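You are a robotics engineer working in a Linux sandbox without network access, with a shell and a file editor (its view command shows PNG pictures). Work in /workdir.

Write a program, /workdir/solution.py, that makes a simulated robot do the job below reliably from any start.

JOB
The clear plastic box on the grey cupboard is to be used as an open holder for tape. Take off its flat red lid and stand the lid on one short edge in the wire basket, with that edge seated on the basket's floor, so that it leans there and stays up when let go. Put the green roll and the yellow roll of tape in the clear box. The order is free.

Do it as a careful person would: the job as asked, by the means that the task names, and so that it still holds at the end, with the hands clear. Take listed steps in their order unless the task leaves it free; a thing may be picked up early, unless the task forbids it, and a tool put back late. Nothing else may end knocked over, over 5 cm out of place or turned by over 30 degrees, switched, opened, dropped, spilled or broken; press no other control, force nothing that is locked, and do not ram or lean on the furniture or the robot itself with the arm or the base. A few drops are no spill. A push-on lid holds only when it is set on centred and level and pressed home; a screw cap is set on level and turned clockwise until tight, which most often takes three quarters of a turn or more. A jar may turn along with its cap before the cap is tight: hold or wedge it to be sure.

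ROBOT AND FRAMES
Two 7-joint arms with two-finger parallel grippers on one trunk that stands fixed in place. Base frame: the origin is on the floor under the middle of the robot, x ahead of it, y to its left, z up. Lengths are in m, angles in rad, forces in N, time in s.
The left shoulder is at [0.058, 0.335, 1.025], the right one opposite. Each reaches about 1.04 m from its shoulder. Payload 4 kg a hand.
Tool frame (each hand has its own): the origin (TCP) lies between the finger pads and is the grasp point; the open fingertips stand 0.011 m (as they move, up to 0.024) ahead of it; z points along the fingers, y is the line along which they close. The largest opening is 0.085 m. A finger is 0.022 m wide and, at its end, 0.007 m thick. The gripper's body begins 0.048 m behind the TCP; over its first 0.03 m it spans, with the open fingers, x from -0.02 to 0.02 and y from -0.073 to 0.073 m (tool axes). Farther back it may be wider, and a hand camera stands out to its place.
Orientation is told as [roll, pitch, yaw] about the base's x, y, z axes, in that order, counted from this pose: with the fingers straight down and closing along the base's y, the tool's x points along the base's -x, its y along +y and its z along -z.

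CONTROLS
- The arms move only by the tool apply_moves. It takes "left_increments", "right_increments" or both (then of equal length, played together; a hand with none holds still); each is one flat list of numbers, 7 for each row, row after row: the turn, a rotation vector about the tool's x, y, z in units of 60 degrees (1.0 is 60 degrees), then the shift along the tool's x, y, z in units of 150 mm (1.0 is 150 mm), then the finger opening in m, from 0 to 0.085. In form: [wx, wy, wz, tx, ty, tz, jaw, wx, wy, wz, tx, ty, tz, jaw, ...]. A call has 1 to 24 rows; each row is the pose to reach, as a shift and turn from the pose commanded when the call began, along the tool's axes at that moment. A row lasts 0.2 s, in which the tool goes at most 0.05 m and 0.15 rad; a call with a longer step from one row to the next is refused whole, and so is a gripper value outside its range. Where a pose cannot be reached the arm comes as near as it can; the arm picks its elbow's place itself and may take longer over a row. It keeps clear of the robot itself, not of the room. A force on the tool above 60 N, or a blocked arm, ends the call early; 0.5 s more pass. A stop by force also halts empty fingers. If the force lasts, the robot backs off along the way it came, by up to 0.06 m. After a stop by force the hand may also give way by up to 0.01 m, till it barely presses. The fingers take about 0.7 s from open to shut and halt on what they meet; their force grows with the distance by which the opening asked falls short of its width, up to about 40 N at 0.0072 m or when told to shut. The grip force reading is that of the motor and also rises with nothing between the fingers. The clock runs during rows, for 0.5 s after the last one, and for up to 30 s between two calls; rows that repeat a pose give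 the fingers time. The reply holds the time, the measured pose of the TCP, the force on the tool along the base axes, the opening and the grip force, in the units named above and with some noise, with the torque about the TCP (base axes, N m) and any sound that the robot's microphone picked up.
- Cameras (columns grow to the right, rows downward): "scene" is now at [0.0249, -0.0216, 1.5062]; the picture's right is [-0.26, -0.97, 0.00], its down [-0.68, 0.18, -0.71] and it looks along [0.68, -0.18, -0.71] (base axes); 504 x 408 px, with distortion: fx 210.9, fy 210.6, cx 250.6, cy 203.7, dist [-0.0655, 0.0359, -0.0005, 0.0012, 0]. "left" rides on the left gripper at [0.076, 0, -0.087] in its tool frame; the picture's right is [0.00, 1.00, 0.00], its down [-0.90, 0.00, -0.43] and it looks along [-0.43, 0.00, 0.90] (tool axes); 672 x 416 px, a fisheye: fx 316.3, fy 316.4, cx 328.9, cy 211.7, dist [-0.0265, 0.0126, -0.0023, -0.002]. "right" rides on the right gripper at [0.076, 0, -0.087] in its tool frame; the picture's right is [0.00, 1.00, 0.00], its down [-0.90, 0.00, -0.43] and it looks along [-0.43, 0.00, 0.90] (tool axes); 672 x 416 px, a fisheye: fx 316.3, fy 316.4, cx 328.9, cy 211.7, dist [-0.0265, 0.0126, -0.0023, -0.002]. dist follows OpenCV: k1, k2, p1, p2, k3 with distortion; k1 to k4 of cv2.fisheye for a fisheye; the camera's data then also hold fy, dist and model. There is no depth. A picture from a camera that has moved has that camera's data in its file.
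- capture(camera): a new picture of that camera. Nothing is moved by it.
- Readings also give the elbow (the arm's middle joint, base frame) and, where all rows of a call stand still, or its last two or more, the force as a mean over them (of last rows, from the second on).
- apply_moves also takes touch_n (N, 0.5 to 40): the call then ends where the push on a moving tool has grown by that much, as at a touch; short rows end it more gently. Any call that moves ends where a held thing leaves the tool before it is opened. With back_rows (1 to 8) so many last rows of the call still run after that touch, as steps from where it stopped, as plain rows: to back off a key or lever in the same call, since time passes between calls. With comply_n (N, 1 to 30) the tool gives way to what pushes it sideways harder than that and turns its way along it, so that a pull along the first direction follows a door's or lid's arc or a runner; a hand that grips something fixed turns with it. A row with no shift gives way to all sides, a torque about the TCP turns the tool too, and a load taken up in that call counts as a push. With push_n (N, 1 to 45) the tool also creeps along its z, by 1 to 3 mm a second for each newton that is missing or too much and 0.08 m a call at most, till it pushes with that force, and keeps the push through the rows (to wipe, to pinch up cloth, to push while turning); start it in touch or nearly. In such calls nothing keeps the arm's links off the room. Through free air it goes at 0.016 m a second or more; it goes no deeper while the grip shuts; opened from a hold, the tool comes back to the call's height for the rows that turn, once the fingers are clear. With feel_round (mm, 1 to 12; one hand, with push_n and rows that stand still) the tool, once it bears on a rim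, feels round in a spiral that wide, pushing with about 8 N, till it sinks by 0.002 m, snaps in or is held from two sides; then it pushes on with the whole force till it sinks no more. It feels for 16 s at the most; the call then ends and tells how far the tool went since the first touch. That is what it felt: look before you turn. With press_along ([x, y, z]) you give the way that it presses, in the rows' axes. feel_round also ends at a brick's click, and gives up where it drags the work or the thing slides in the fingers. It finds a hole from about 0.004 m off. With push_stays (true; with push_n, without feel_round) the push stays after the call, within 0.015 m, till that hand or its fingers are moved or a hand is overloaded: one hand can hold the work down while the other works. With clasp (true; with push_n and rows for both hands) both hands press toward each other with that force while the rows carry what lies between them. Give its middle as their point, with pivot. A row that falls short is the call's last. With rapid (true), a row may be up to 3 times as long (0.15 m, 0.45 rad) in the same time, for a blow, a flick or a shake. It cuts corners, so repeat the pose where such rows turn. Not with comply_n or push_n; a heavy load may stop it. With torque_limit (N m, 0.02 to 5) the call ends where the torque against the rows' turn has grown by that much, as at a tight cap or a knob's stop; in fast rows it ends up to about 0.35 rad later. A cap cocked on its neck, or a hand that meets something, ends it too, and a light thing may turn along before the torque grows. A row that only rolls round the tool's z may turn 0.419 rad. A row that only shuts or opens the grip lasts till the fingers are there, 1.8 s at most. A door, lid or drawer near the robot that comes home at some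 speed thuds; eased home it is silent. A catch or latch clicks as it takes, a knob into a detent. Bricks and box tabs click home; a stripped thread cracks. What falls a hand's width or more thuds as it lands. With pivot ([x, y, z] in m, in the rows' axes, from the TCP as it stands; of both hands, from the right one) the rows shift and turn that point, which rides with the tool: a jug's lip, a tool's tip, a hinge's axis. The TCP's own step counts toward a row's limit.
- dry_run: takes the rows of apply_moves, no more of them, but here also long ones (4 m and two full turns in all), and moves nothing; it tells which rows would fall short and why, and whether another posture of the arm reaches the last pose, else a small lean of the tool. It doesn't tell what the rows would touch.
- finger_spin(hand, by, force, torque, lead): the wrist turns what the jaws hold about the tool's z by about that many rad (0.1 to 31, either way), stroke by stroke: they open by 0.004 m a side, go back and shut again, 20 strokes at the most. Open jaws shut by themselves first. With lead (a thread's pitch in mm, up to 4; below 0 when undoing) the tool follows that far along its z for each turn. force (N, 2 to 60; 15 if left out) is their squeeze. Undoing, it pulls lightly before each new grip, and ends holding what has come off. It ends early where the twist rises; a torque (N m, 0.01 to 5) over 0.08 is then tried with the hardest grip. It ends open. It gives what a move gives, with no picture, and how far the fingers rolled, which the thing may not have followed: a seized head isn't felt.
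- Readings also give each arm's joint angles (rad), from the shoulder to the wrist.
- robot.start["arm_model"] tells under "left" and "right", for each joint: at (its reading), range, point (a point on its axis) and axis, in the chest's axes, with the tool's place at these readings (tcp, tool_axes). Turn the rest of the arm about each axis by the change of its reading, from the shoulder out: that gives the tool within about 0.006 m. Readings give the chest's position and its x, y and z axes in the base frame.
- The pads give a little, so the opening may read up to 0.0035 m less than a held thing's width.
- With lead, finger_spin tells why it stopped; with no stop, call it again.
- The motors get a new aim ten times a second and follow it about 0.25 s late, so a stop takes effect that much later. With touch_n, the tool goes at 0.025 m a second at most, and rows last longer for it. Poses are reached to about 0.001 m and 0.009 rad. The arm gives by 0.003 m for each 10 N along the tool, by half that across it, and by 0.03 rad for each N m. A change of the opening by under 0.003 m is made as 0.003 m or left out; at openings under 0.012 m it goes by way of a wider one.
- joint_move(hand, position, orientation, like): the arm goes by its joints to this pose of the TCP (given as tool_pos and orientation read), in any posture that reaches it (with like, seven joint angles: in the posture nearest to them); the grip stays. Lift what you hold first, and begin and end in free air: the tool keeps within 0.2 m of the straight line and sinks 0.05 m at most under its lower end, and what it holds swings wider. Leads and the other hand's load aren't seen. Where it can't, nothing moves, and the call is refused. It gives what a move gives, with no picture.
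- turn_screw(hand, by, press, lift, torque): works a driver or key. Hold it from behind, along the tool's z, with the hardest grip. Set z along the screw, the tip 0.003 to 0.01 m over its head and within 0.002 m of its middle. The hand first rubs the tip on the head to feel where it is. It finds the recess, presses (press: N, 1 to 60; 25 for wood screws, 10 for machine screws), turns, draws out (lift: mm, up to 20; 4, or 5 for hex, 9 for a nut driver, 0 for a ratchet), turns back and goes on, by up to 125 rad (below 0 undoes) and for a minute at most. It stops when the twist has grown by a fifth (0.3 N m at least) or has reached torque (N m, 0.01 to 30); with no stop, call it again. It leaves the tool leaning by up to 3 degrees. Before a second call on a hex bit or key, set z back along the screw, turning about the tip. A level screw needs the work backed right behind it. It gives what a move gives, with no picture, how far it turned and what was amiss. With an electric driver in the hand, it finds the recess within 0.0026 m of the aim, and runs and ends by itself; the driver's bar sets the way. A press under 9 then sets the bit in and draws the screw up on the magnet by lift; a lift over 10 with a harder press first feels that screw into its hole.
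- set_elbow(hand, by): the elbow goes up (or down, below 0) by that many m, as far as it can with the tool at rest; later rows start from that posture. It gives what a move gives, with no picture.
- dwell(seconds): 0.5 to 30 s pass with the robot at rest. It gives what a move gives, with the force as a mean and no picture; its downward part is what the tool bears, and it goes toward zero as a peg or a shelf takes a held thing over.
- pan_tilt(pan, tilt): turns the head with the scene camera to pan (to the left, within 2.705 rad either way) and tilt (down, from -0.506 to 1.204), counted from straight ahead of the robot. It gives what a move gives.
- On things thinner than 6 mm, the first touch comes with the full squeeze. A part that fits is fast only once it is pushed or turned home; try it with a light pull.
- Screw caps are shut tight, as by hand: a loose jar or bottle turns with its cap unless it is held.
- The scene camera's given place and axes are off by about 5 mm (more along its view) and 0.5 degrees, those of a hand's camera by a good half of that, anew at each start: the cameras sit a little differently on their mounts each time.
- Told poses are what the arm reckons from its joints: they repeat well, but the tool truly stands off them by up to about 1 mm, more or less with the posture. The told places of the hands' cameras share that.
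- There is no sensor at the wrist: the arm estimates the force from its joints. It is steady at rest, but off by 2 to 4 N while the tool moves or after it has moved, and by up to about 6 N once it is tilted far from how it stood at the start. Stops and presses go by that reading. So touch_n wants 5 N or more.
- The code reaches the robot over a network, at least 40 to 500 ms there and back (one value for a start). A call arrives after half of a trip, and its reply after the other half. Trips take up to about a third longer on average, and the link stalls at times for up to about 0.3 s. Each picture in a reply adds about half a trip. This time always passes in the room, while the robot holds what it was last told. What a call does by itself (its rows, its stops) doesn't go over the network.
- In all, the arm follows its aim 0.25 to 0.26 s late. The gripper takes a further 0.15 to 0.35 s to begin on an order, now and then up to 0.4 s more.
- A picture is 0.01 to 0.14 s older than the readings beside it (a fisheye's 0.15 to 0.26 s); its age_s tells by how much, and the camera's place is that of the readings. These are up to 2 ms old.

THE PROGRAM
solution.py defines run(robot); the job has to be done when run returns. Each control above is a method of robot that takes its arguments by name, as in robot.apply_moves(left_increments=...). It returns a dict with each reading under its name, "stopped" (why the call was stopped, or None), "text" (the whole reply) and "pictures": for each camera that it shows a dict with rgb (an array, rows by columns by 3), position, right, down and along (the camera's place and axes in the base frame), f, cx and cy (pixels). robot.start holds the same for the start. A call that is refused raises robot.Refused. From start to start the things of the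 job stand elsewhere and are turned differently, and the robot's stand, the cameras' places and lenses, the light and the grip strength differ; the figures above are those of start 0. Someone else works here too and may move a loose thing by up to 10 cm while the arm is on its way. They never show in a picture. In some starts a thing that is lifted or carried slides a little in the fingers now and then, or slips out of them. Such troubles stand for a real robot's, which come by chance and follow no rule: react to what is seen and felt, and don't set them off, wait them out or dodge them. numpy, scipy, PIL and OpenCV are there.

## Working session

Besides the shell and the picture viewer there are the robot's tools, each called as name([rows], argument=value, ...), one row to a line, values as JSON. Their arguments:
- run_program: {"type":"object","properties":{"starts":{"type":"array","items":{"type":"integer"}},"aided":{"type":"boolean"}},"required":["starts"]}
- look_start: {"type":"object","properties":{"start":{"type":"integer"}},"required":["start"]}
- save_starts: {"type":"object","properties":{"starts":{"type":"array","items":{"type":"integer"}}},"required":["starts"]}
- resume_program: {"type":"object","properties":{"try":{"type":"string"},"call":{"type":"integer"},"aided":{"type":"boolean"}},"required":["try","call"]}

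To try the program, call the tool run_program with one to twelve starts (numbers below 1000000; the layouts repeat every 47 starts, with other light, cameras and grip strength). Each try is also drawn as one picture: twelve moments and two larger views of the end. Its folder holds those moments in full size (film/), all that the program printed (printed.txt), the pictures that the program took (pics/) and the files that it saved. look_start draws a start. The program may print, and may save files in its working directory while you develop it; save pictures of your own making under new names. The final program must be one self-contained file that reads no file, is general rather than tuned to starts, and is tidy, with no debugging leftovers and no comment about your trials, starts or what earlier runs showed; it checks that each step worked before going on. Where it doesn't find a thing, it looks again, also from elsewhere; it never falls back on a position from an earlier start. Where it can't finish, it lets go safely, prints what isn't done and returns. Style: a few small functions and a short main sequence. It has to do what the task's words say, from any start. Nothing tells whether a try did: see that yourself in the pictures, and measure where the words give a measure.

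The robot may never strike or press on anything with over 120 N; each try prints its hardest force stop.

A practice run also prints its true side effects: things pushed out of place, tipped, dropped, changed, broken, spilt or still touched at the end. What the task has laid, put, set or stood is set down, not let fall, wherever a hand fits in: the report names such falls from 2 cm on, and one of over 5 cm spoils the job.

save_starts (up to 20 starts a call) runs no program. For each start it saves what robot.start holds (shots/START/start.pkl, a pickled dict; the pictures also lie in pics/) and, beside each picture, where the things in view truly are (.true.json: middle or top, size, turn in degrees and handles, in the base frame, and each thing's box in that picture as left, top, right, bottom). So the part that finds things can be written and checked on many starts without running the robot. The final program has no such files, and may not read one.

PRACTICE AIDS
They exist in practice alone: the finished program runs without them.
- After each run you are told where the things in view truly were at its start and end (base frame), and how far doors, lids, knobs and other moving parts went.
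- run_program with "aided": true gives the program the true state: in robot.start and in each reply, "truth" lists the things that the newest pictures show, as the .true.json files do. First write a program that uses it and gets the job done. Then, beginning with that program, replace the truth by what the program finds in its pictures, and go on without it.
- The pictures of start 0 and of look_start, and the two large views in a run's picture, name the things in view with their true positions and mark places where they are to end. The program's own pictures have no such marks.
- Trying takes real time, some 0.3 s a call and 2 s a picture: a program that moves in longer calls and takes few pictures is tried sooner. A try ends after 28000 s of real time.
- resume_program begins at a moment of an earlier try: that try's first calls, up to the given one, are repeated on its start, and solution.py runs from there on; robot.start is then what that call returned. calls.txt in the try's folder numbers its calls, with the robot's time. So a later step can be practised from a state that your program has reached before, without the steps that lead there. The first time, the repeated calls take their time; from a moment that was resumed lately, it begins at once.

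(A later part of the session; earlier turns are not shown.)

```bash
cd /workdir && cat src/c_arm.py src/d_robot.py
```

```text
# ---------------------------------------------------------------- what the arms reach and what they would touch

SHOULDER = {"left": np.array([0.06, 0.33, 1.025]), "right": np.array([0.06, -0.33, 1.025])}
SENSE = {"left": np.array([-1, 1, 1, 1, 1, 1, 1]), "right": np.array([1, 1, -1, 1, -1, 1, -1])}
LIMITS = np.array([3.054, 2.199, 3.054, 2.53, 3.054, 2.042, 3.054])
LINKS = (0.4208, 0.3143, 0.3095)
REACH = 0.727
CAMERA = shift(0.076, 0, -0.087) @ turn("yz", -25.57, 90)

# Upright blocks in each thing's frame: middle x and y, half sizes, bottom, top, corner radius, wall thickness.
# What must not be brushed is drawn larger than it is.
BLOCKS = {"room": [(0.1425, 0.0175, 0.4875, 0.2225, -0.8, -0.005, 0, 1),  # cupboard
                   (0, -0.72, 2, 0.5, -0.8, 2, 0, 1),  # wall
                   (0.445, 0.01, 0.185, 0.105, 0, 0.15, 0, 1),  # cleaner
                   (0.255, -0.2, 0.03, 0.025, 0, 0.21, 0, 1),  # its plug
                   (0.275, -0.14, 0.025, 0.06, 0, 0.07, 0, 1)],  # its cord
          "box": [(0, 0, 0.081, 0.045, 0.05, 0.061, 0.028, 0.008), (0, 0, 0.076, 0.04, 0, 0.05, 0.024, 0.003)],
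          "lid": [(0, 0, 0.091, 0.055, -0.023, 0.006, 0.036, 1), (0, 0, 0.091, 0.031, -0.034, 0, 0, 1)],
          "basket": [(0, 0, 0.062, 0.039, 0, 0.033, 0, 1), (0, 0, 0.003, 0.038, 0, 0.061, 0, 1)],
          "green": [(0, 0, 0.031, 0.031, 0, 0.019, 0.031, 1)],
          "yellow": [(0, 0, 0.031, 0.031, 0, 0.019, 0.031, 1)]}


def joint_pair(swing, bend):
    return Rotation.from_euler("ZY", np.column_stack([swing, bend])).as_matrix()


def forward(hand, joints):
    """The tool's poses at these sets of joint angles."""
    q, tools = (joints * SENSE[hand]).T, np.array([pose(SHOULDER[hand])] * len(joints))
    for swing, bend, length in zip([*q[:6:2], q[6] + np.pi], [*q[1::2], 0 * q[6]], [*LINKS, 0]):
        tools[:, :3, :3] = tools[:, :3, :3] @ joint_pair(swing, bend)
        tools = tools @ shift(z=length)
    return tools


def to_wrist(hand, tools):
    return tools[..., :3, 3] - LINKS[2] * tools[..., :3, 2] - SHOULDER[hand]


def inverse(hand, tools, swivel=0.2, flip=1):
    """Joint angles for these poses, with the elbow swung outward by swivel (rad) and the wrist bent either way."""
    def angles(axes, vectors, sign=1):
        x, y, z = np.einsum("nij,ni->jn", axes, vectors)
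        return np.arctan2(sign * y, sign * x), sign * np.arctan2(np.hypot(x, y), z)

    axes, reach, q = np.array([np.eye(3)] * len(tools)), to_wrist(hand, tools), []
    span = norm(reach, axis=1, keepdims=True)
    along = (LINKS[0] ** 2 - LINKS[1] ** 2 + span ** 2) / (2 * span)
    outward = joint_pair(*angles(axes, reach)) @ [-np.cos(swivel), -SENSE[hand][0] * np.sin(swivel), 0]
    elbow = along * reach / span + np.sqrt(np.maximum(LINKS[0] ** 2 - along ** 2, 1e-4)) * outward
    for link, sign in ((elbow, 1), (reach - elbow, 1), (tools[:, :3, 2], flip)):
        q += angles(axes, link, sign)
        axes = axes @ joint_pair(*q[-2:])
    return np.column_stack([*q, angles(axes, -tools[:, :3, 0])[0]]) * SENSE[hand]


def reaches(hand, tools):
    bends = np.abs(inverse(hand, tools)[:, 1::2])
    return (norm(to_wrist(hand, tools), axis=1) < REACH) & (bends < LIMITS[1::2] - 0.1).all(axis=1)


def strain(hand, tools):
    """A cost that grows as poses stretch the arm or bend its joints far."""
    bends = np.abs(inverse(hand, tools)[:, 1::2]) - LIMITS[1::2]
    return 10 * np.maximum(norm(to_wrist(hand, tools), axis=1) - 0.68, 0) + 2 * np.maximum(bends + 0.6, 0).sum(axis=1)


def path(poses, step=0.045, angle=0.14):
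    """Poses along straight lines through the given ones, no farther apart than a row may go."""
    found = []
    for start, end in zip(poses, poses[1:]):
        way = difference(start, end)
        count = int(max(norm(way[:3]) / step, norm(way[3:]) / min(angle, 12 * step))) + 1
        found += [start @ nudge(way * (i + 1) / count) for i in range(count)]
    return np.array(found)


def posture(hand, poses, now):
    """Joint angles for the first pose that leave the joints the most room on the way through the others."""
    tools, rated = path([poses[0], *poses]), []
    for swivel, flip in product((0.2, 0.55, -0.15, 0.9), (1, -1)):
        q = np.unwrap(inverse(hand, tools, swivel, flip), axis=0)
        spare = min((LIMITS - np.abs(q)).min(), 0.45)
        rated.append((0.3 * abs(swivel - 0.2) + 0.04 * np.abs(q[0] - now).max() - spare, q[0]))
    return min(rated, key=lambda pair: pair[0])[1]


def tip(jaw):
    """How far the fingertips stand ahead of the TCP at that opening."""
    return np.sqrt(0.0575 ** 2 - (jaw / 2 - 0.0056) ** 2) - 0.033


def hand_balls(jaw):
    """The hand as balls (x, y, z, radius) in the tool's frame."""
    half, end = jaw / 2, tip(jaw)
    finger = [(0.0075, half + 0.0035, end - 0.0035, 0.0035), (0.005, half + 0.0065, end - 0.02, 0.0065),
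              (0.003, half + 0.011, end - 0.036, 0.011), (0.006, half + 0.018, end - 0.05, 0.014),
              (0.004, half / 2 + 0.036, end - 0.07, 0.014), (0.002, 0.051 + jaw / 10, -0.066 - jaw / 5, 0.012)]
    body = [(0, 0, z, 0.04) for z in (-0.1, -0.13)] + [(0, 0, z, 0.047) for z in (-0.18, -0.22, -0.26, -0.31)]
    body += [(0.08, 0, -0.102, 0.024), (0.058, 0.025, -0.17, 0.027), (0.058, -0.025, -0.17, 0.027),
             (-0.044, 0, -0.115, 0.017)]
    return np.vstack([np.array(finger) * [x, y, 1, 1] for x in (-1, 1) for y in (-1, 1)] + [body])


def placed(balls, where):
    return np.c_[apply(where, balls[:, :3]), balls[:, 3]]


def beyond(*gaps):
    """Signed distance to a block from the signed distances to its faces."""
    return norm(np.maximum(gaps, 0), axis=0) + np.minimum(np.max(gaps, axis=0), 0)


def clearance(tools, balls, scene, *ignored):
    """For each pose, the least distance between balls that ride with it and the things of the scene."""
    least = np.ones(len(tools))
    for name in scene.keys() - ignored:
        x, y, z = (inv(scene[name]) @ tools @ np.c_[balls[:, :3], np.ones(len(balls))].T).transpose(1, 0, 2)[:3]
        for mid_x, mid_y, half_x, half_y, low, high, radius, wall in BLOCKS[name]:
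            side = beyond(np.abs(x - mid_x) - half_x + radius, np.abs(y - mid_y) - half_y + radius) - radius
            gap = beyond(np.maximum(side, -side - wall), np.maximum(low - z, z - high))
            least = np.minimum(least, (gap - balls[:, 3]).min(axis=1))
    return least


def apart(first, second):
    """The least distance between two sets of balls."""
    return (norm(first[:, None, :3] - second[:, :3], axis=-1) - first[:, 3:] - second[:, 3]).min()


def arm_balls(hand, joints):
    """The forearm and the open hand as balls at these joint angles."""
    balls = placed(hand_balls(OPEN), forward(hand, joints[None])[0])
    elbow = LINKS[0] * joint_pair(*(joints * SENSE[hand])[:2])[0, :, 2]
    forearm = SHOULDER[hand] + np.linspace(elbow, to_wrist(hand, forward(hand, joints[None])[0]), 7)
    return np.vstack([balls, np.c_[forearm, np.full(7, 0.05)]])


def lifted(hand, tool, height, balls=hand_balls(OPEN)):
    """The pose raised until the balls are over that height, and drawn back into the arm's reach."""
    tool = shift(z=max(0, height - (apply(tool, balls[:, :3])[:, 2] - balls[:, 3]).min())) @ tool
    reach = to_wrist(hand, tool)
    allowed = np.sqrt(REACH ** 2 - reach[2] ** 2) - 0.001
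    return shift(*reach[:2] * min(0, allowed / norm(reach[:2]) - 1)) @ tool


# ---------------------------------------------------------------- the robot

OVER_ALL = TOP + 0.23


class Arms:
    """The robot's controls in terms of poses, with the latest readings."""

    def __init__(self, robot):
        self.robot, self.readings, self.furniture = robot, robot.start, {}
        self.jaw, self.ordered = dict.fromkeys(HANDS, OPEN), {hand: self.tool(hand) for hand in HANDS}
        self.mount = {hand: mount_error(Picture(robot.start["pictures"][hand]), self.tool(hand)) for hand in HANDS}

    def call(self, control, **arguments):
        try:
            self.readings = getattr(self.robot, control)(**arguments)
        except self.robot.Refused as refusal:
            raise Failed(f"{control} was refused: {refusal}") from None

    def tool(self, hand):
        axes = Rotation.from_euler("xyz", self.readings[f"{hand}_orientation"]).as_matrix() * [-1, 1, -1]
        return pose(self.readings[f"{hand}_tool_pos"], axes)

    def joints(self, hand):
        return np.array(self.readings[f"{hand}_joint angles"])

    def width(self, hand):
        return self.readings[f"{hand}_grip_width"]

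    def force(self, hand):
        return np.array(self.readings[f"{hand}_wrist_force"])

    def picture(self, camera, *screens):
        self.call("dwell", seconds=0.5)
        hands = [placed(hand_balls(self.width(hand)), self.tool(hand)) for hand in HANDS]
        picture = Picture(self.robot.capture(camera=camera)["pictures"][camera], np.vstack([*hands, *screens]))
        picture.pose = picture.pose @ self.mount.get(camera, np.eye(4))
        return picture

    def both_pictures(self, *screens):
        return [self.picture(hand, *screens) for hand in HANDS]

    def rows(self, hand, poses):
        steps = [difference(self.ordered[hand], target) for target in poses]
        rows = [[*step[3:] / np.radians(60), *step[:3] / 0.15, self.jaw[hand]] for step in steps]
        return {f"{hand}_increments": np.ravel(rows).tolist()}

    def grip(self, hand, *openings):
        """Drives the fingers to each opening in turn and tells where they halted."""
        for self.jaw[hand] in openings:
            self.call("apply_moves", **self.rows(hand, [self.ordered[hand]] * 2))
        return self.width(hand)

    def last_order(self, hand, poses):
        """The pose that the arm keeps aiming at after a call with these rows."""
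        if "on the row's line" in self.readings["text"]:
            line = path([self.ordered[hand], *poses], 0.0005)
            return line[norm(difference(self.tool(hand), line) * [1, 1, 1, 0.05, 0.05, 0.05], axis=1).argmin()]
        return self.tool(hand) if self.readings["stopped"] or "out of reach" in self.readings["text"] else poses[-1]

    def can_go(self, hand, target):
        """Whether the arm can follow the straight line to a pose."""
        return "in reach" in self.robot.dry_run(**self.rows(hand, path([self.ordered[hand], target], 0.2, 0.3)))["text"]

    def feel(self, hand, *targets, step=0.025, **limits):
        """Goes through the poses on straight lines and tells whether something stopped the hand."""
        poses = path([self.ordered[hand], *targets], step)
        room = clearance(np.array([self.ordered[hand], *poses]), hand_balls(self.width(hand)), self.furniture)
        require(limits or room.min() > min(room[0], 0) - 0.002, f"the {hand} hand would run into the furniture")
        for part in np.array_split(poses, -(-len(poses) // 22)):
            self.call("apply_moves", **self.rows(hand, part), **limits)
            self.ordered[hand] = self.last_order(hand, part)
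            if self.readings["stopped"]:
                return True
        return False

    def move(self, hand, *targets, **options):
        if self.feel(hand, *targets, **options) or not near(self.tool(hand), targets[-1], 0.008, 4):
            raise Failed(f"the {hand} hand did not get there: {self.readings['stopped'] or 'out of reach'}")

    def swing(self, hand, target, like):
        angles = Rotation.from_matrix(target[:3, :3] * [-1, 1, -1]).as_euler("xyz")
        for wish in ({"like": like.tolist()}, {}):
            with suppress(Failed):
                self.call("joint_move", hand=hand, position=target[:3, 3].tolist(), orientation=angles.tolist(), **wish)
                self.ordered[hand] = target if near(target, self.tool(hand), 0.003, 1) else self.tool(hand)
                return
        require(self.can_go(hand, target), f"the {hand} hand finds no way")
        self.move(hand, target)

    def rise(self, hand):
        high = lifted(hand, self.tool(hand), OVER_ALL)
        if not near(high, self.tool(hand), 0.005):
            self.move(hand, high)

    def travel(self, hand, scene, target, *later, jaw=OPEN):
        """Takes an empty hand over all things to a pose, in a posture that also suits the later poses."""
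        high = lifted(hand, target, OVER_ALL)
        self.rise(hand)
        like = posture(hand, [high, target, *later], self.joints(hand))
        swept = forward(hand, np.linspace(self.joints(hand), like, 30))
        if clearance(swept, hand_balls(OPEN), scene).min() < 0.015 or np.abs(like - self.joints(hand)).max() > 3.2:
            self.rest(hand, scene)
            self.swing(hand, lifted(hand, pose(self.tool(hand)[:3, 3], high[:3, :3]), OVER_ALL + 0.06), like)
        self.swing(hand, high, like)
        if jaw != self.jaw[hand]:
            self.grip(hand, jaw)
        self.move(hand, target)

    def carry(self, hand, scene, load, *targets):
        """Takes a held thing, given as balls in the tool's frame, to the poses by the lowest free way."""
        balls = np.vstack([hand_balls(0.02), load])
        for height in np.arange(TOP + 0.03, OVER_ALL + 0.01, 0.02):
            way = [lifted(hand, tool, height, balls) for tool in (self.tool(hand), targets[0])]
            if clearance(path(way, 0.02), balls, scene).min() > 0.015:
                break
        self.move(hand, way[0])
        if clearance(path(way, 0.02), balls, self.furniture).min() < 0.002 or not self.can_go(hand, way[1]):
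            self.swing(hand, lifted(hand, way[1], OVER_ALL, balls), posture(hand, [way[1], *targets], self.joints(hand)))
        self.move(hand, way[1], targets[0])

    def rest(self, hand, scene):
        """Parks an arm high up and beside the work."""
        bearing = heading(scene["room"][:3, 3] - SHOULDER[hand]) + (42 if hand == "left" else -18)
        joints = np.array([np.radians(bearing), 0.25, 0, 1.3, 0, 1.25, 0]) * SENSE[hand]
        if np.abs(joints - self.joints(hand)).max() > 0.3:
            self.rise(hand)
            self.swing(hand, forward(hand, joints[None])[0], joints)

    def draw_back(self, hand):
        """Opens the fingers a little and draws them clear of what lies between them."""
        if self.jaw[hand] < OPEN:
            self.grip(hand, min(max(self.width(hand), 0.015) + 0.015, OPEN))
        if self.tool(hand)[2, 3] < OVER_ALL:
            self.feel(hand, self.tool(hand) @ BACK, step=0.005, touch_n=15)

    def let_go(self, hand, scene):
        """Frees a hand and parks its arm, as far as it can."""
        self.draw_back(hand)
        with suppress(Failed):
            self.rest(hand, scene)
        self.grip(hand, OPEN)

    def set_down(self, hand):
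        """Lowers what a hand holds until it rests."""
        if self.jaw[hand] == 0 and self.width(hand) > 0.002:
            self.feel(hand, shift(z=TOP - self.tool(hand)[2, 3]) @ self.tool(hand), step=0.005, touch_n=7)
```

```bash
cd /workdir && cat src/e_look.py src/f_rolls.py src/h_main.py
```

```text
# ---------------------------------------------------------------- finding things

# How far a thing's place (m) and turn (rad) may be off a guess.
LEVEL = np.array([0.02, 0.02, 1e-5, 1e-5, 1e-5, 0.2])
IN_HAND = np.array([0.01, 0.01, 0.001, 0.02, 0.02, 0.2])
LOOSE = np.array([0.01, 0.01, 0.01, 0.2, 0.2, 0.2])
ANYHOW = np.array([0.03, 0.03, 0.03, 0.6, 0.6, 0.6])
SPINS = np.array([turn("z", yaw) for yaw in range(0, 360, 10)])
TUMBLES = np.array([turn("zyx", *angles) for angles in product(range(0, 180, 10), range(-80, 81, 20), range(0, 360, 20))])
CUPBOARD = ((-0.345, -0.205, -0.01), (0.63, 0.24, 0.2))
# The places on the cupboard that the left and the right hand look at, first and when something is not found.
SIGHTS = (((0.07, 0.08, 0), (-0.24, 0.08, 0)), ((0.18, 0.16, 0), (-0.12, -0.06, 0)), ((0.04, -0.05, 0), (-0.3, 0.16, 0)))


def look_at(arms, scene, hand, target, distance, liking=None):
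    """Brings a hand's camera to the free viewpoint that is liked best; by default a steep one."""
    bearing, other = heading(target - SHOULDER[hand]), arm_balls(OTHER[hand], arms.joints(OTHER[hand]))
    views = np.array(list(product(range(-100, 101, 10), range(25, 76, 10), (0, 0.05, 0.1))))
    tools = np.array([pose(target) @ aim(bearing + yaw, pitch, 90) @ shift(z=-distance - more) @ inv(CAMERA)
                      for yaw, pitch, more in views])
    rating = [liking(tool @ CAMERA) for tool in tools] if liking else -np.abs(views - [0, 65, 0]) @ [0.004, 0.02, 0]
    free = reaches(hand, tools) & (clearance(tools, hand_balls(OPEN), scene) > 0.04)
    gaps = np.zeros(len(tools))
    for i in np.flatnonzero(free):
        postures = inverse(hand, np.array([tools[i], lifted(hand, tools[i], OVER_ALL)]))
        gaps[i] = min(0.06, *(apart(arm_balls(hand, joints), other) for joints in postures))
    for i in [i for i in np.argsort(4 * views[:, 2] - rating - 15 * gaps) if gaps[i] > 0.025][:25:8]:
        note("VIEW", views[i], rating[i], gaps[i])  #D
        with suppress(Failed):
            return arms.travel(hand, scene, tools[i])
    raise Failed("there is no free viewpoint")


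def best_fit(fits, least):
    """Of (pose, match) pairs, the pose that matches best, or None if none matches well enough."""
    found, match = max(fits, key=lambda fit: fit[1], default=(None, 0))
    note("fit", traceback.extract_stack()[-2].name, float(match), found is not None and (found[:3, 3], round(heading(found[:, 0]), 1), found[2, :3].round(2)))  #D
    return found if match > least else None


def spot(pictures, colour, parts, rests, spread, allowed, least=0.65):
    """The pose of a thing of that colour that lies about as in one of the rests, at an allowed place; or None."""
    corners, fits = np.vstack(parts), []
    for picture in pictures:
        for outline, rest in product(picture.outlines(colour), rests):
            ground = picture.on_level(outline, TOP + apply(rest, corners)[:, 2].mean())
            middle, sides, yaw = cv2.minAreaRect(ground[:, :2].astype(np.float32))
            if 0.6 < max(sides) / np.ptp(corners[:, 0]) < 2 and allowed(np.r_[middle, TOP]):
                guess = flat(middle, yaw + 90 * (sides[1] > sides[0])) @ rest
                fits.append(fit_outline([(picture, outline)], parts, guess, spread))
    return best_fit(fits, least)


def follow(pictures, colour, parts, guess, spread):
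    """The pose of a thing of that colour near a guess, or None."""
    views, size = [], np.ptp(np.vstack(parts))
    for picture in pictures:
        to = guess[:3, 3] - picture.pose[:3, 3]
        close = [outline for outline in picture.outlines(colour)
                 if np.median(norm(np.cross(picture.rays(outline), to), axis=1)) < 0.8 * size]
        views += [(picture, outline) for outline in sorted(close, key=area)[-1:]]
    return best_fit([fit_outline(views, parts, guess, spread)], 0.5)


def box_under(lid):
    """The pose of the box that a lid sits on, with its y toward the robot."""
    return flat(lid[:3, 3], heading(lid[:, 0]) + 180 * (lid[:2, 1] @ lid[:2, 3] > 0))


def find_room(arms):
    """The cupboard's frame, which the closed box marks: from the first pictures or else from a sweep of the head."""
    pictures = map(Picture, arms.robot.start["pictures"].values())
    for pan in (0, 0.8, -0.8, None):
        lid = spot(pictures, "red", LID, [LID_ON_BOX], LEVEL, lambda place: norm(place[:2]) < 1.2, 0.55)
        if lid is not None:
            return box_under(lid)
        require(pan is not None, "the box with the red lid is nowhere to be seen")
        for hand in HANDS:
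            arms.rest(hand, {"room": turn("z", np.degrees(pan)) @ shift(0.8)})
        arms.call("pan_tilt", pan=pan, tilt=0.75)
        pictures = [arms.picture("scene")]


def is_closed(scene):
    return abs(scene["lid"][2, 3] - TOP - LID_ON_BOX[2, 3]) < 0.005 and scene["lid"][2, 2] > 0.995


def is_standing(scene):
    if "lid" not in scene or "basket" not in scene:
        return False
    foot = min(apply(inv(scene["basket"]) @ scene["lid"], [[0.085, 0, 0], [-0.085, 0, 0]]), key=lambda end: end[2])
    return abs(scene["lid"][2, 0]) > 0.85 and inside(((-0.057, -0.034, 0), (0.057, 0.034, 0.028)), foot)


def is_stored(scene, colour):
    return colour in scene and "box" in scene and inside(
        ((-0.07, -0.035, 0), (0.07, 0.035, 0.045)), apply(inv(scene["box"]) @ scene[colour], [0, 0, 0.0095]))


def on_cupboard(room, place):
    return inside(CUPBOARD, apply(inv(room), place)) and not inside(CLEANER, apply(inv(room), place), 0.01)


def find_roll(pictures, room, colour):
    """The pose of a roll that lies level on the cupboard, or else anyhow; or None."""
    allowed, leans = partial(on_cupboard, room), [shift(z=0.03) @ turn("x", angle) for angle in (0, 60, -60)]
    roll = spot(pictures, colour, ROLL, [np.eye(4)], LEVEL, allowed)
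    if roll is None:
        roll = spot(pictures, colour, ROLL, leans, ANYHOW, allowed, 0.5)
        roll = roll if roll is None else follow(pictures, colour, ROLL, roll, ANYHOW)
    return roll if roll is None or roll[2, 2] > 0 else roll @ shift(z=0.019) @ FLIP


def find_lid(pictures, room, before):
    """The lid's pose, however it lies, from its outlines in two pictures; or None."""
    views, across, misfit = [], [], 0
    for picture in pictures:
        outlines = [outline for outline in picture.outlines("red")
                    if any(on_cupboard(room, place) for place in picture.on_level(outline[::10], TOP + 0.04))]
        if not outlines:
            return None
        views.append((picture, max(outlines, key=area)))
        ray = picture.rays(cv2.minAreaRect(views[-1][1].astype(np.float32))[0])
        across.append(np.eye(3) - np.outer(ray, ray))
    middle = np.linalg.solve(sum(across), sum(part @ picture.pose[:3, 3] for part, picture in zip(across, pictures)))
    guesses = pose(middle) @ TUMBLES @ shift(z=0.01)
    corners, ways = np.array([apply(guess, np.vstack(LID)) for guess in guesses]), SPINS[:18, :2, 0].T
    for picture, outline in views:
        misfit += np.abs(np.ptp(picture.pixels(corners) @ ways, axis=1) - np.ptp(outline @ ways, axis=0)).sum(axis=1)
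    ranked = guesses[misfit.argsort()]
    starts = [before, *ranked[ranked[:, 2, 2] > 0][:4], *ranked[ranked[:, 2, 2] <= 0][:4]]
    return best_fit([fit_outline(views, LID, start, ANYHOW) for start in starts], 0.6)


def spot_all(pictures, scene):
    """The poses of the job's things in the pictures; None for those that are not found."""
    room = scene["room"]
    found = {colour: find_roll(pictures, room, colour) for colour in ROLLS}
    found["lid"] = lid = find_lid(pictures, room, scene.get("lid", room @ LID_ON_BOX))
    found["basket"] = best_fit([fit_basket(pictures[0], basket_guess(pictures[0], room))], 1)
    if lid is not None and is_closed(found):
        return {**found, "box": box_under(lid)}
    found["box"] = best_fit([fit_rim(pictures, scene.get("box", room))], 0.45)
    for name in found.keys() & scene.keys() if lid is not None else ():
        under_lid = norm(lid[:2, 3] - scene[name][:2, 3]) < 0.09
        if under_lid and (found[name] is None or name == "basket"):
            found[name] = scene[name]
    return found


def survey(arms, scene):
    """Looks over the cupboard with both hands, from other places too if need be, and brings the scene up to date."""
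    missing = {"lid", "box", "basket", *ROLLS}
    for sights in SIGHTS:
        for hand, sight in zip(HANDS[::-1], sights[::-1]):
            look_at(arms, scene, hand, apply(scene["room"], sight), 0.38)
        for name, found in spot_all(arms.both_pictures(), scene).items():
            if found is not None and name in missing:
                scene[name] = found
                missing.remove(name)
        note_scene(scene, missing)  #D
        if not missing:
            return
    raise Failed("not found: " + ", ".join(sorted(missing)))

# ---------------------------------------------------------------- the rolls

ROLL_BALLS = np.array([[0.0215 * np.cos(a), 0.0215 * np.sin(a), 0.0095, 0.0095] for a in np.arange(8) * np.pi / 4])
HOVER = shift(z=0.08)


def roll_grips():
    """Grips on a roll, by its wall or across it: the tool's pose, the opening before, the width and a cost."""
    for tilt in range(0, 65, 8):
        lean = np.radians(tilt)
        height = 0.003 + 0.011 * np.sin(lean)
        ahead = (0.011 / np.cos(lean) - 0.011 * np.cos(lean) + (0.019 - height) * np.tan(lean)) / 2
        kinds = [(ahead, side * 0.0213, 0.038, 0.019) for side in (1, -1) if tilt < 35] + [(0.004, 0, OPEN, 0.062)]
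        for x, y, opening, width in kinds:
            yield shift(x, y, height) @ aim(0, 90 - tilt) @ shift(z=-tip(width)), opening, width, 2 * lean ** 2


def room_for(hand, tools, jaw, scene, *ignored):
    """The clearance of poses that are approached from above; -1 for those out of reach."""
    room = np.full(len(tools), -1.0)
    bearing = heading(tools[:, :3, 3].mean(axis=0) - SHOULDER[hand])
    able = (norm(to_wrist(hand, tools), axis=1) < REACH) & (tools[:, :3, 0] @ turn("z", bearing)[:3, 0] > -0.3)
    if able.any():
        able[able] = reaches(hand, tools[able]) & reaches(hand, shift(z=0.06) @ tools[able])
        room[able] = np.minimum(*(clearance(shift(z=z) @ tools[able], hand_balls(jaw), scene, *ignored)
                                  for z in (0, 0.05)))
    return room


def roll_plans(scene, colour, goals, costs):
    """Ways to take a roll to one of the goals: cost, hand, grip, opening, width and the two tool poses."""
    goals, costs = (goals[:, None] @ SPINS).reshape(-1, 4, 4), np.repeat(costs, len(SPINS))
    for hand, (grip, opening, width, cost) in product(HANDS, roll_grips()):
        picks, places = scene[colour] @ SPINS @ grip, goals @ grip
        at_pick = np.minimum(room_for(hand, picks, opening, scene, colour), 0.007)
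        if at_pick.max() > 0.002 and len(places):
            at_place = np.minimum(room_for(hand, places, width + 0.01, scene, colour), 0.006)
            pick = (200 * at_pick - norm(to_wrist(hand, picks), axis=1)).argmax()
            total = np.where(at_place > 0, cost + costs - 200 * (at_place + at_pick[pick]), np.inf)
            if at_place.max() > 0:
                yield total.min(), hand, grip, opening, width, picks[pick], places[total.argmin()]


def plans_to_store(scene, colour):
    """Plans that set a roll, level or leaning, with its lowest edge on the box's floor; the far end is filled first."""
    leans = [turn("xy", across, along) for across, along in product(range(-16, 17, 8), range(-24, 25, 6))]
    goals = np.array([scene["box"] @ shift(x, 0, 0.004 + 0.031 * norm(lean[:2, 2])) @ lean
                      for x in (0.036, -0.036) for lean in leans])
    goals = goals[clearance(goals, ROLL_BALLS, scene, colour, "box", "lid") > -0.003]
    costs = 30 * (goals[:, 2, 3] - TOP) - 10 * apply(inv(scene["box"]), goals[:, :3, 3])[:, 0]
    return roll_plans(scene, colour, goals, costs)


def plans_to_set_aside(scene, colour):
    """Plans that put a roll on a free place of the cupboard where it is out of the way and easy to reach."""
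    goals = np.array([scene["room"] @ shift(x, y) for x in np.arange(-0.29, -0.03, 0.04) for y in (-0.14, 0.14, 0.18)])
    goals = goals[[not blocks_hold({**scene, colour: goal}, colour, 0.02) for goal in goals]]
    free = clearance(goals, ROLL_BALLS, scene, "room")
    costs = norm(goals[:, :3, 3] - scene[colour][:3, 3], axis=1) - 10 * np.minimum(free, 0.08)
    return roll_plans(scene, colour, goals[free > 0.02], costs[free > 0.02])


def pick_roll(arms, scene, colour, hand, opening, width, pick):
    """From above the roll: looks at it once more, goes down and grips it."""
    roll = follow([arms.picture(hand)], colour, ROLL, scene[colour], LEVEL)
    require(roll is not None and near(roll, scene[colour], 0.01), f"the {colour} roll is no longer there")
    pick = shift(*roll[:3, 3] - scene[colour][:3, 3]) @ pick
    arms.grip(hand, opening)
    arms.move(hand, shift(z=0.05) @ pick, pick, step=0.005, touch_n=10)
    require(abs(arms.grip(hand, 0) - width) < 0.006, f"the fingers missed the {colour} roll")
    del scene[colour]


def sight_box(arms, scene, hand):
    """The open box as the hand over it sees it, or else the other hand; None if neither does."""
    box = best_fit([fit_rim([arms.picture(hand)], scene["box"])], 0.3)
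    if box is None or not near(box, scene["box"], 0.012, 6):
        look_at(arms, scene, OTHER[hand], scene["box"][:3, 3], 0.35)
        box = best_fit([fit_rim([arms.picture(OTHER[hand])], scene["box"])], 0.3)
        arms.rest(OTHER[hand], scene)
    return box


def move_roll(arms, scene, colour, plans):
    """Carries out the cheapest plan. If the box has been moved meanwhile, the roll goes back to where it lay."""
    hand, grip, opening, width, pick, place = cheapest(plans, f"the {colour} roll is out of reach")
    note("roll plan", colour, hand, width, pick[2, 2], place[2, 2], (inv(scene["box"]) @ place @ inv(grip))[:3, 2:].T.ravel())  #D
    load, into_box = placed(ROLL_BALLS, inv(grip)), is_stored({**scene, colour: place @ inv(grip)}, colour)
    arms.rest(OTHER[hand], scene)
    arms.travel(hand, scene, lifted(hand, HOVER @ pick, 0), pick, HOVER @ pick, HOVER @ place, place)
    pick_roll(arms, scene, colour, hand, opening, width, pick)
    arms.carry(hand, scene, load, lifted(hand, HOVER @ place, 0), place)
    box = sight_box(arms, scene, hand) if into_box else scene["box"]
    if box is not None and near(box, scene["box"], 0.015, 8):
        note("EV", "b%.0f" % (1e3 * norm(difference(box, scene["box"])[:3])))  #D
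        place, scene["box"] = box @ inv(scene["box"]) @ place, box
    else:
        note("EV putback")  #D
        place = pick
        arms.carry(hand, scene, load, lifted(hand, HOVER @ place, 0), place)
    require(abs(arms.width(hand) - width) < 0.006, f"the {colour} roll slipped")
    arms.feel(hand, shift(z=0.06) @ place, place, step=0.005, touch_n=8)
    arms.grip(hand, width + 0.003, width + 0.012)
    scene[colour] = arms.tool(hand) @ inv(grip)
    arms.move(hand, shift(z=0.06) @ place, lifted(hand, HOVER @ place, 0), step=0.01)
    arms.rest(hand, scene)
    arms.grip(hand, OPEN)

# ---------------------------------------------------------------- the job

def undone(scene):
    """The parts of the job that the scene does not show as done."""
    rolls = [f"the {colour} roll is not in the box" for colour in ROLLS if not is_stored(scene, colour)]
    return rolls if is_standing(scene) else ["the lid is not standing in the basket", *rolls]


def set_aside(arms, scene, homes, colour):
    if any(plans_to_set_aside(scene, colour)):
        move_roll(arms, scene, colour, plans_to_set_aside(scene, colour))
    else:
        shove(arms, scene, homes, lambda moved: plans_to_set_aside(moved, colour))


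def open_box(arms, scene, homes):
    """Takes the lid to the basket, or does one thing that has to come before that."""
    for colour in ROLLS:
        if blocks_hold(scene, colour):
            return set_aside(arms, scene, homes, colour)
    for plans in (plans_to_open, plans_to_stand):
        if not any(plans(scene)):
            return shove(arms, scene, homes, plans)
    box = place_for_box(scene, homes.get("box", scene["box"]))
    way = cheapest(plans_to_stand(scene), "the basket is out of reach")[-1]
    for colour in ROLLS:
        if not any(plans_to_store({**scene, "box": box, "lid": scene["basket"] @ way[-1]}, colour)):
            return set_aside(arms, scene, homes, colour)
    return place_lid(arms, scene, *take_off_lid(arms, scene, box))


def next_step(arms, scene, homes):
    if is_standing(scene):
        colour = next(colour for colour in ROLLS if not is_stored(scene, colour))
        move_roll(arms, scene, colour, list(plans_to_store(scene, colour)) or plans_to_set_aside(scene, colour))
    elif is_closed(scene):
        open_box(arms, scene, homes)
    else:
        raise Failed("the lid has fallen")


def run(robot):
    arms, scene, homes, troubles = Arms(robot), {}, {}, []
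    for _ in range(20):
        try:
            if not scene:
                scene["room"] = find_room(arms)
                survey(arms, scene)
                if near(scene["room"], scene["box"], 0.03, 8):
                    scene["room"] = scene["box"]
                arms.furniture = {"room": scene["room"]}
            else:
                survey(arms, scene)
            if not undone(scene):
                break
            next_step(arms, scene, homes)
        except Failed as trouble:
            print("Trouble:", trouble)
            note("TROUBLE", trouble)  #D
            troubles.append(str(trouble))
            for hand in HANDS:
                arms.set_down(hand)
                arms.let_go(hand, scene)
            if troubles.count(str(trouble)) > 1:
                break
    print("Not done: " + "; ".join(undone(scene)) if undone(scene) else "The job is done.")
```

```bash
cd /workdir && cat src/g_lid.py
```

```text
# ---------------------------------------------------------------- the lid

LID_BALLS = np.array([[x, y, -0.012, 0.018] for x in (-0.072, -0.036, 0, 0.036, 0.072) for y in (-0.032, 0, 0.032)])
BASKET_BALLS = np.array([[0.028, 0, 0.015, 0.045], [-0.028, 0, 0.015, 0.045],
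                         [0, 0.018, 0.048, 0.018], [0, -0.018, 0.048, 0.018]])
# The hand comes down behind the box's end and slides in under the lid, which is wider than the fingers open.
HOLD = np.array([shift(x, 0, z) @ aim(0, 20) for x, z in ((-0.105, 0.1), (-0.105, 0.04), (-0.052, 0.022))])
NEARER = shift(-0.03)
PINCHING = hand_balls(0.045)
OVERHANG, PINCH_DEPTH = 0.0102, 0.0043  # from the lid's edge to the box's wall, and to the fingertips that peel it
LID_GRIPS = [shift(0.05, side * 0.021, -0.0085) @ aim(-side * (90 + angle), 0, roll) @ shift(z=-tip(0.017))
             for side in (1, -1) for angle in (0, 15, 30, 45) for roll in (90, -90)]
MEETINGS = np.array([shift(x, y, z) @ turn("zy", yaw, roll) for x, y, z, yaw, roll in product(
    (-0.28, -0.2, -0.12, -0.04), (0.04, 0.1, 0.16, 0.3), (0.15, 0.22), range(0, 360, 15), range(0, 360, 45))])

# The handle halves the basket, so the lid's foot goes into one half and turns to its diagonal on the way down.
# Each stage: the middle of the foot in the basket's frame (mm), then yaw, lean and tilt in the lid's own plane.
# The stages: over the basket, over its rim, inside it, seated, and pressed on.
WAY_IN = np.array([[*stage, 7.5, -10.8] for stage in ((40.2, -12.2, 75, -113), (40.2, -12.2, 40, -113),
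                                                      (39.9, -10, 29, -116), (37.5, -13.2, 20, -121), (37.5, -13.2, 16, -121))])
MIRRORED = WAY_IN * [1, -1, 1, -1, 1, -1] + [0, 0, 0, 180, 0, 0]
UPRIGHT = pose((0, 0, 0.085), np.array([[0, 1, 0], [0, 0, 1], [1, 0, 0]]))
WAYS_IN = [np.array([half @ shift(*row[:3] / 1000) @ turn("zxy", *row[3:]) @ UPRIGHT for row in rows])
           for half in (np.eye(4), HALF_TURN) for rows in (WAY_IN, MIRRORED)]


def blocks_hold(scene, colour, margin=0.006):
    holds = scene["box"] @ np.vstack([HOLD, NEARER @ HOLD])
    return clearance(holds, hand_balls(OPEN), {colour: scene[colour]}).min() < margin


def pinch(along):
    """The tool's pose on the lid's long edge, with the lower fingertip just under the skirt."""
    return shift(along, 0.049 - PINCH_DEPTH, -0.0085) @ aim(-90, 0, -90) @ shift(z=-tip(0.017))


def plans_to_open(scene):
    """Ways to peel the lid off: cost, how the held box is tipped on its far edge to give the left hand room, the grip."""
    holds = scene["box"] @ HOLD
    if reaches("right", holds).all() and clearance(holds, hand_balls(OPEN), scene, "lid", "box", *ROLLS).min() > 0.004:
        for angle, along in product(range(12, 37, 3), (-0.025, 0)):
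            tipped, grip = shift(0, -0.038) @ turn("x", angle) @ shift(0, 0.038), pinch(along)
            tools = scene["box"] @ tipped @ LID_ON_BOX @ np.array([grip @ shift(z=-0.03), grip])
            if reaches("left", tools).all() and clearance(tools, hand_balls(0.03), scene, "lid", "box").min() > 0.006:
                return [(0.02 * angle + strain("right", holds).max() + strain("left", tools).max(), tipped, grip)]
    return []


def place_for_box(scene, home):
    """Where the opened box is set down: a little nearer if it is so far off that a hand hardly gets into it."""
    nearer = scene["box"] @ NEARER
    far = min(norm(scene["box"][:2, 3] - SHOULDER[hand][:2]) for hand in HANDS) > 0.8
    free = clearance(nearer @ HOLD, hand_balls(OPEN), scene, "lid", "box").min() > 0.004
    return nearer if far and free and near(nearer, home, 0.04) else scene["box"]


def check_held(arms, hand):
    require(0.012 < arms.width(hand) < 0.024, "the lid is not between the fingers")


def gauge(arms, hand, grip, pictures, spread=IN_HAND):
    """The pose of the held lid as the pictures show it."""
    check_held(arms, hand)
    lid = follow(pictures, "red", LID, arms.tool(hand) @ inv(grip), spread)
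    require(lid is not None, "the lid is not seen in the hand")
    note("gauge", (difference(arms.tool(hand) @ inv(grip), lid) * [1e3, 1e3, 1e3, 57.3, 57.3, 57.3]).round(1))  #D
    return lid


def touch_box(arms, lid, grip):
    """Touches the held box's wall with the lower fingertip. Returns the lid's felt pose in the right hand's frame."""
    in_hand = inv(arms.tool("right")) @ lid
    arms.move("left", lid @ grip, step=0.004)
    require(arms.feel("left", lid @ grip @ shift(z=0.025), step=0.001, touch_n=6), "the box is not felt")
    ahead = difference(arms.tool("right") @ in_hand @ grip, arms.tool("left"))[2]
    note("EV", "touch%.1f" % (1e3 * ahead))  #D
    arms.move("left", lid @ grip, step=0.004)
    return in_hand @ shift(y=np.clip(OVERHANG - PINCH_DEPTH - ahead, -0.003, 0.003))


def peel_off(arms, in_hand, grip):
    """The left hand pinches the lid's edge and pulls it up until it bears no load.

    A fingertip that reaches too deep catches under the box's flange; then it tries again less deep.
    """
    depth, pull, popped = 0, 0.028, False
    for _ in range(5):
        lid = arms.tool("right") @ in_hand
        low, out, high = (lid @ shift(0, y - depth, z) @ grip for y, z in ((0, 0), (0.002, 0.012), (0.002, pull)))
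        arms.move("left", low, step=0.004)
        arms.grip("left", 0)
        check_held(arms, "left")
        unloaded = arms.force("left") @ lid[:3, 2]
        arms.feel("left", out, high, step=0.003)
        popped |= "pop" in arms.readings.get("heard", "")
        note("PEEL", depth, pull, popped, arms.force("left") @ lid[:3, 2] - unloaded, arms.width("left"))  #D
        if arms.width("left") < 0.012:
            depth += 0.0012
        elif arms.force("left") @ lid[:3, 2] > unloaded - 6:
            return arms.move("left", shift(z=0.025) @ high, step=0.005)
        else:
            arms.feel("left", low, step=0.003)
            depth, pull = (depth - 0.0012, pull) if popped else (depth - 0.0007, pull + 0.008)
        arms.grip("left", 0.03)
    raise Failed("the lid does not come off")


@contextmanager
def box_tipped(arms, box, tipped, place):
    """The right hand holds the box tipped meanwhile and then sets it down at that place, or back if that failed."""
    arms.move("right", *box @ HOLD[1:], step=0.005, touch_n=15)
    try:
        require(0.07 < arms.grip("right", 0) < 0.083, "the fingers missed the box")
        arms.move("right", box @ tipped @ HOLD[2], step=0.004)
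        yield
    except Failed:
        place = box
        arms.draw_back("left")
        raise
    finally:
        arms.feel("right", shift(z=0.003) @ place @ HOLD[2], step=0.004)
        arms.feel("right", place @ HOLD[2], step=0.002, touch_n=8)
        arms.grip("right", OPEN)
        arms.move("right", *place @ HOLD[1::-1], step=0.012)


def take_off_lid(arms, scene, place):
    """The right hand holds the box while the left one peels the lid off. Returns that hand and its grip."""
    tipped, grip = cheapest(plans_to_open(scene), "the box is out of reach")
    arms.travel("right", scene, *scene["box"] @ HOLD)
    lid = follow(arms.both_pictures(), "red", LID, scene["box"] @ LID_ON_BOX, IN_HAND)
    require(lid is not None and near(box_under(lid), scene["box"], 0.008, 4), "the box is no longer there")
    box = box_under(lid)
    lid, place = box @ tipped @ LID_ON_BOX, place @ inv(scene["box"]) @ box
    with box_tipped(arms, box, tipped, place):
        arms.travel("left", scene, lid @ grip @ shift(z=-0.03), lid @ grip, jaw=0.03)
        seen = follow(arms.both_pictures(), "red", LID, lid, IN_HAND)
        require(seen is not None and near(seen, lid, 0.008, 5), "the box slipped")
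        note("open", tipped[2, 1], grip[0, 3], "off", difference(lid, seen) * [1e3, 1e3, 1e3, 57.3, 57.3, 57.3])  #D
        peel_off(arms, touch_box(arms, lid, grip), grip)
    scene["box"] = place
    del scene["lid"]
    return "left", inv(gauge(arms, "left", grip, arms.both_pictures(), LOOSE)) @ arms.tool("left")


def plans_to_stand(scene, holder="left", held=None):
    """Ways to stand the lid in the basket: cost, hand, grip and the lid's way in. Handovers add to the cost."""
    grips = [(0.6 * (hand == holder), hand, grip) for hand, grip in product(HANDS, LID_GRIPS)]
    if held is not None and any(near(held, grip, 0.015, 15) for grip in LID_GRIPS):
        grips.append((-3, holder, held))
    for (cost, hand, grip), way in product(grips, WAYS_IN):
        tools = scene["basket"] @ way @ grip
        tools = np.array([*tools, tools[-1] @ BACK])
        if norm(to_wrist(hand, tools), axis=1).max() < REACH and reaches(hand, tools).all():
            room = clearance(tools, hand_balls(0.06), scene, "lid").min()
            beside = clearance(scene["basket"] @ way[-1:], LID_BALLS, scene, "lid", "basket", "room")[0]
            cost += strain(hand, tools).max() - 40 * min(room, 0.03) - 40 * min(beside, 0.015) - 0.5 * tools[-1, 2, 0]
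            if room > (0.004 if grip is held else 0.008):
                yield cost, hand, grip, way


def can_take(scene, hand, tools, margin):
    """For each pose on the held lid, whether that hand gets there."""
    able = reaches(hand, tools) & reaches(hand, tools @ BACK)
    for back in (np.eye(4), BACK):
        able[able] = clearance(tools[able] @ back, PINCHING, scene) > margin
    return able


def meetings(scene, giver, now, grip, wanted):
    """For each wanted grip of the other hand, the cheapest handover: cost, lid's pose, giver's grip, taker's grip."""
    taker, lids = OTHER[giver], scene["room"] @ MEETINGS
    lids = lids[can_take(scene, giver, lids @ grip, 0.02)]
    lids = lids[clearance(lids, LID_BALLS, scene) > 0.02]
    ways = difference(now, lids @ grip)
    costs = 2 * norm(ways[:, :3], axis=1) + norm(ways[:, 3:], axis=1) + strain(giver, lids @ grip)
    costs += ~inside(CUPBOARD, apply(inv(scene["room"]), lids[:, :3, 3]) * [1, 1, 0.5], -0.07)
    for new, twist in product(wanted, (np.eye(4), HALF_TURN)):
        gap, tools = apart(placed(PINCHING, twist @ new), placed(PINCHING, grip)), lids @ twist @ new
        able = (gap > 0.012) & can_take(scene, taker, tools, 0.025)
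        if able.any():
            total = np.where(able, costs + strain(taker, tools) - 40 * min(gap, 0.02), np.inf)
            yield total.min(), lids[total.argmin()] @ twist, twist @ grip, new


def plans_to_hand_over(scene, giver, now, grip, hand, wanted):
    """Next handovers on the way to that hand and grip; a hand changes its own grip by way of the other one."""
    if giver != hand:
        return meetings(scene, giver, now, grip, [wanted])
    return [(cost + 0.7 * back[0], lid, old, new) for cost, lid, old, new in meetings(scene, giver, now, grip, LID_GRIPS)
            for back in meetings(scene, OTHER[giver], lid @ new, new, [wanted])]


def hand_over(arms, scene, giver, plans, later):
    """Passes the lid to the other hand, which is to take it through the later poses. Returns its holder and grip."""
    taker, (lid, grip, new) = OTHER[giver], cheapest(plans, "the lid cannot change hands")
    note("handover", apply(inv(scene["room"]), lid[:3, 3]), lid[:3, 0], lid[:3, 2])  #D
    ready = lid @ new @ BACK
    way = [lifted(taker, ready, OVER_ALL), ready, lid @ new, *(stage @ new for stage in later)]
    with suppress(Failed):
        arms.travel(taker, scene, *way)
    arms.carry(giver, scene, placed(LID_BALLS, inv(grip)), lid @ grip)
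    if not near(arms.tool(taker), way[0], 0.01):
        arms.travel(taker, {**scene, "lid": lid}, *way)
    lid = gauge(arms, giver, grip, arms.both_pictures(), LOOSE)
    grip = inv(lid) @ arms.tool(giver)
    if apart(placed(PINCHING, new), placed(PINCHING, grip)) < 0.007 or not can_take(scene, taker, lid @ new[None], 0.008):
        note("EV replan")  #D
        arms.rest(taker, scene)
        return giver, grip
    arms.grip(taker, 0.045)
    arms.move(taker, lid @ new @ BACK, lid @ new, step=0.012)
    arms.grip(taker, 0)
    check_held(arms, taker)
    arms.grip(giver, 0.045)
    arms.feel(giver, arms.tool(giver) @ BACK, step=0.005, touch_n=15)
    arms.grip(giver, OPEN)
    return taker, new


def sight_basket(arms, scene, hand, grip, way):
    """Holds the lid over the basket while the other hand looks at both. Returns the true grip."""
    def liking(view):
        """The view should face the lid, be steep, and pass clear of lid and hand on its way to the basket."""
        balls, ray = placed(np.vstack([load, PINCHING]), arms.tool(hand)), apply(before, [0, 0, 0.03]) - view[:3, 3]
        clear = (norm(np.cross(balls[:, :3] - view[:3, 3], ray / norm(ray)), axis=1) - balls[:, 3]).min()
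        return abs(view[:3, 2] @ lids[-1, :3, 2]) - view[2, 2] + 30 * min(clear, 0.04) - 2 * (ray @ across > 0)

    before, load, lids = scene["basket"], placed(LID_BALLS, inv(grip)), scene["basket"] @ way
    across = np.cross([0, 0, 1], lids[0, :3, 3] - SHOULDER[hand]) * SENSE[hand][0]
    arms.carry(hand, scene, load, lifted(hand, lids[0] @ grip, TOP + 0.105, load), *lids @ grip)
    look_at(arms, {**scene, "lid": arms.tool(hand) @ inv(grip)}, OTHER[hand], lids[-1, :3, 3], 0.3, liking)
    pictures = [arms.picture(OTHER[hand]), arms.picture(hand)]
    lid, guess = gauge(arms, hand, grip, pictures), basket_guess(pictures[0], scene["room"])
    basket = best_fit([fit_basket(pictures[0], before[:3, 3], 0.35), fit_basket(pictures[0], guess)], 1.4)
    require(basket is not None, "the basket is not seen")
    scene["basket"] = basket @ turn("z", 180 * (basket[:, 0] @ before[:, 0] < 0))
    return inv(lid) @ arms.tool(hand)


def stand_lid(arms, scene, hand, grip, way):
    """Seats the lid in the basket and opens the fingers around it. If it does not stay up, it is lifted out again."""
    tools, screen = scene["basket"] @ way @ grip, placed(BASKET_BALLS, scene["basket"])
    if not arms.feel(hand, *tools[:3], step=0.003, touch_n=8):
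        arms.feel(hand, *tools[3:], step=0.0008, touch_n=5)
    seated = gauge(arms, hand, grip, arms.both_pictures(screen))
    in_basket("felt", scene["basket"], arms.tool(hand) @ inv(grip))  #D
    in_basket("seen", scene["basket"], seated)  #D
    if seated[2, 3] < TOP + way[3, 2, 3] + 0.0025 and near(seated, scene["basket"] @ way[3], 0.007, 4):
        arms.grip(hand, 0.021, 0.028, 0.038, 0.05, 0.06)
        lid = follow(arms.both_pictures(screen), "red", LID, seated, LOOSE)
        in_basket("open", scene["basket"], lid)  #D
        if lid is not None and near(lid, seated, 0.009, 6.5):
            scene["lid"] = lid
            arms.move(hand, arms.tool(hand) @ BACK, step=0.008)
            arms.grip(hand, OPEN)
            return True
        arms.grip(hand, 0.04, 0.025, 0)
    arms.feel(hand, shift(z=0.008) @ arms.tool(hand), tools[0], step=0.005)
    return False


def place_lid(arms, scene, holder, grip):
    """Takes the held lid to the basket, changing hands as needed."""
    for _ in range(10):
        hand, wanted, way = cheapest(plans_to_stand(scene, holder, grip), "the basket is out of reach")
        basket = scene["basket"]
        try:
            if wanted is grip:
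                grip = sight_basket(arms, scene, hand, grip, way)
                usable = any(plan[2] is grip and plan[3] is way for plan in plans_to_stand(scene, hand, grip))
                if usable and near(scene["basket"], basket, 0.008, 5) and stand_lid(arms, scene, hand, grip, way):
                    return
            else:
                plans = plans_to_hand_over(scene, holder, arms.tool(holder), grip, hand, wanted)
                holder, grip = hand_over(arms, scene, holder, plans, basket @ way if hand != holder else [])
            arms.rest(OTHER[holder], scene)
        except Failed as trouble:
            print("Trouble:", trouble)
            note("TROUBLE", trouble)  #D
            check_held(arms, holder)
            arms.let_go(OTHER[holder], scene)
    raise Failed("the lid does not stay up")


# ---------------------------------------------------------------- bringing things into reach

SHOVES = [turn("z", way) @ shift(far) @ turn("z", yaw - way) for far, way, yaw in product(
    (0, 0.018, 0.035), range(0, 360, 45), range(-21, 22, 7)) if far or not way]


def handle_grips():
    """Ways to pinch the bar of the basket's handle: the tool's poses on the way there."""
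    for along, yaw, pitch in product((0.012, -0.012), range(0, 360, 10), (25, 32, 40, 50)):
        axes = aim(yaw, pitch)
        roll = np.degrees(np.arctan(axes[1, 1] / (axes[1, 0] + 1e-9)))
        grip = shift(0, along, 0.0585) @ aim(yaw, pitch, roll) @ shift(z=0.012 - tip(0.003))
        yield np.array([grip @ BACK, grip])


def plans_to_shove(scene, name, home, then):
    """Small slides of a thing, near its home, after which there are plans: cost, name, hand, way, opening, goal."""
    ways, opening, size = ([HOLD], OPEN, 1) if name == "box" else (handle_grips(), 0.022, 0.72)
    others = {key: scene[key] for key in scene if key != name and (name, key) != ("box", "lid")}
    body = placed(LID_BALLS * [size, size, 0, 1], shift(z=0.02))

    def free(hand, tools):
        return reaches(hand, tools).all() and clearance(tools, hand_balls(opening), others).min() > 0.004

    takes = [(hand, way) for hand, way in product(HANDS, ways) if free(hand, scene[name] @ way)]
    for goal in (scene[name] @ shove for shove in SHOVES if takes):
        if near(goal, home, 0.038, 23) and clearance(goal[None], body, others)[0] > 0:
            costs = [plan[0] for plan in then({**others, name: goal, "lid": goal @ LID_ON_BOX} if name == "box" else {**scene, name: goal})]
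            effort = norm(difference(home, goal) * [10, 10, 0, 0, 0, 1])
            for hand, way in takes if costs else []:
                if free(hand, goal @ way):
                    yield min(costs) + effort + strain(hand, scene[name] @ way).max(), name, hand, way, opening, goal


def shove(arms, scene, homes, then):
    """Slides and turns the basket, or else the box, a little so that a step that had no plans gets some."""
    for name in ("basket", "box"):
        plans = list(plans_to_shove(scene, name, homes.get(name, scene[name]), then))
        if plans:
            break
    name, hand, way, opening, goal = cheapest(plans, "the next thing to take is out of reach")
    note("shove", name, hand, difference(scene[name], goal) * [1e3, 1e3, 1e3, 57.3, 57.3, 57.3])  #D
    homes.setdefault(name, scene[name])
    tools = scene[name] @ way
    arms.rest(OTHER[hand], scene)
    arms.travel(hand, scene, *tools, *goal @ way[::-1], jaw=opening)
    arms.move(hand, *tools[1:], step=0.005, touch_n=10)
    require(opening - 0.021 < arms.grip(hand, 0) < opening - 0.002, f"the fingers missed the {name}")
    arms.move(hand, shift(z=0.002) @ tools[-1], shift(z=0.002) @ goal @ way[-1], goal @ way[-1], step=0.005, touch_n=15)
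    scene[name] = goal
    arms.grip(hand, opening)
    arms.move(hand, *goal @ way[-2::-1], step=0.012)
    arms.rest(hand, scene)
    arms.grip(hand, OPEN)
```

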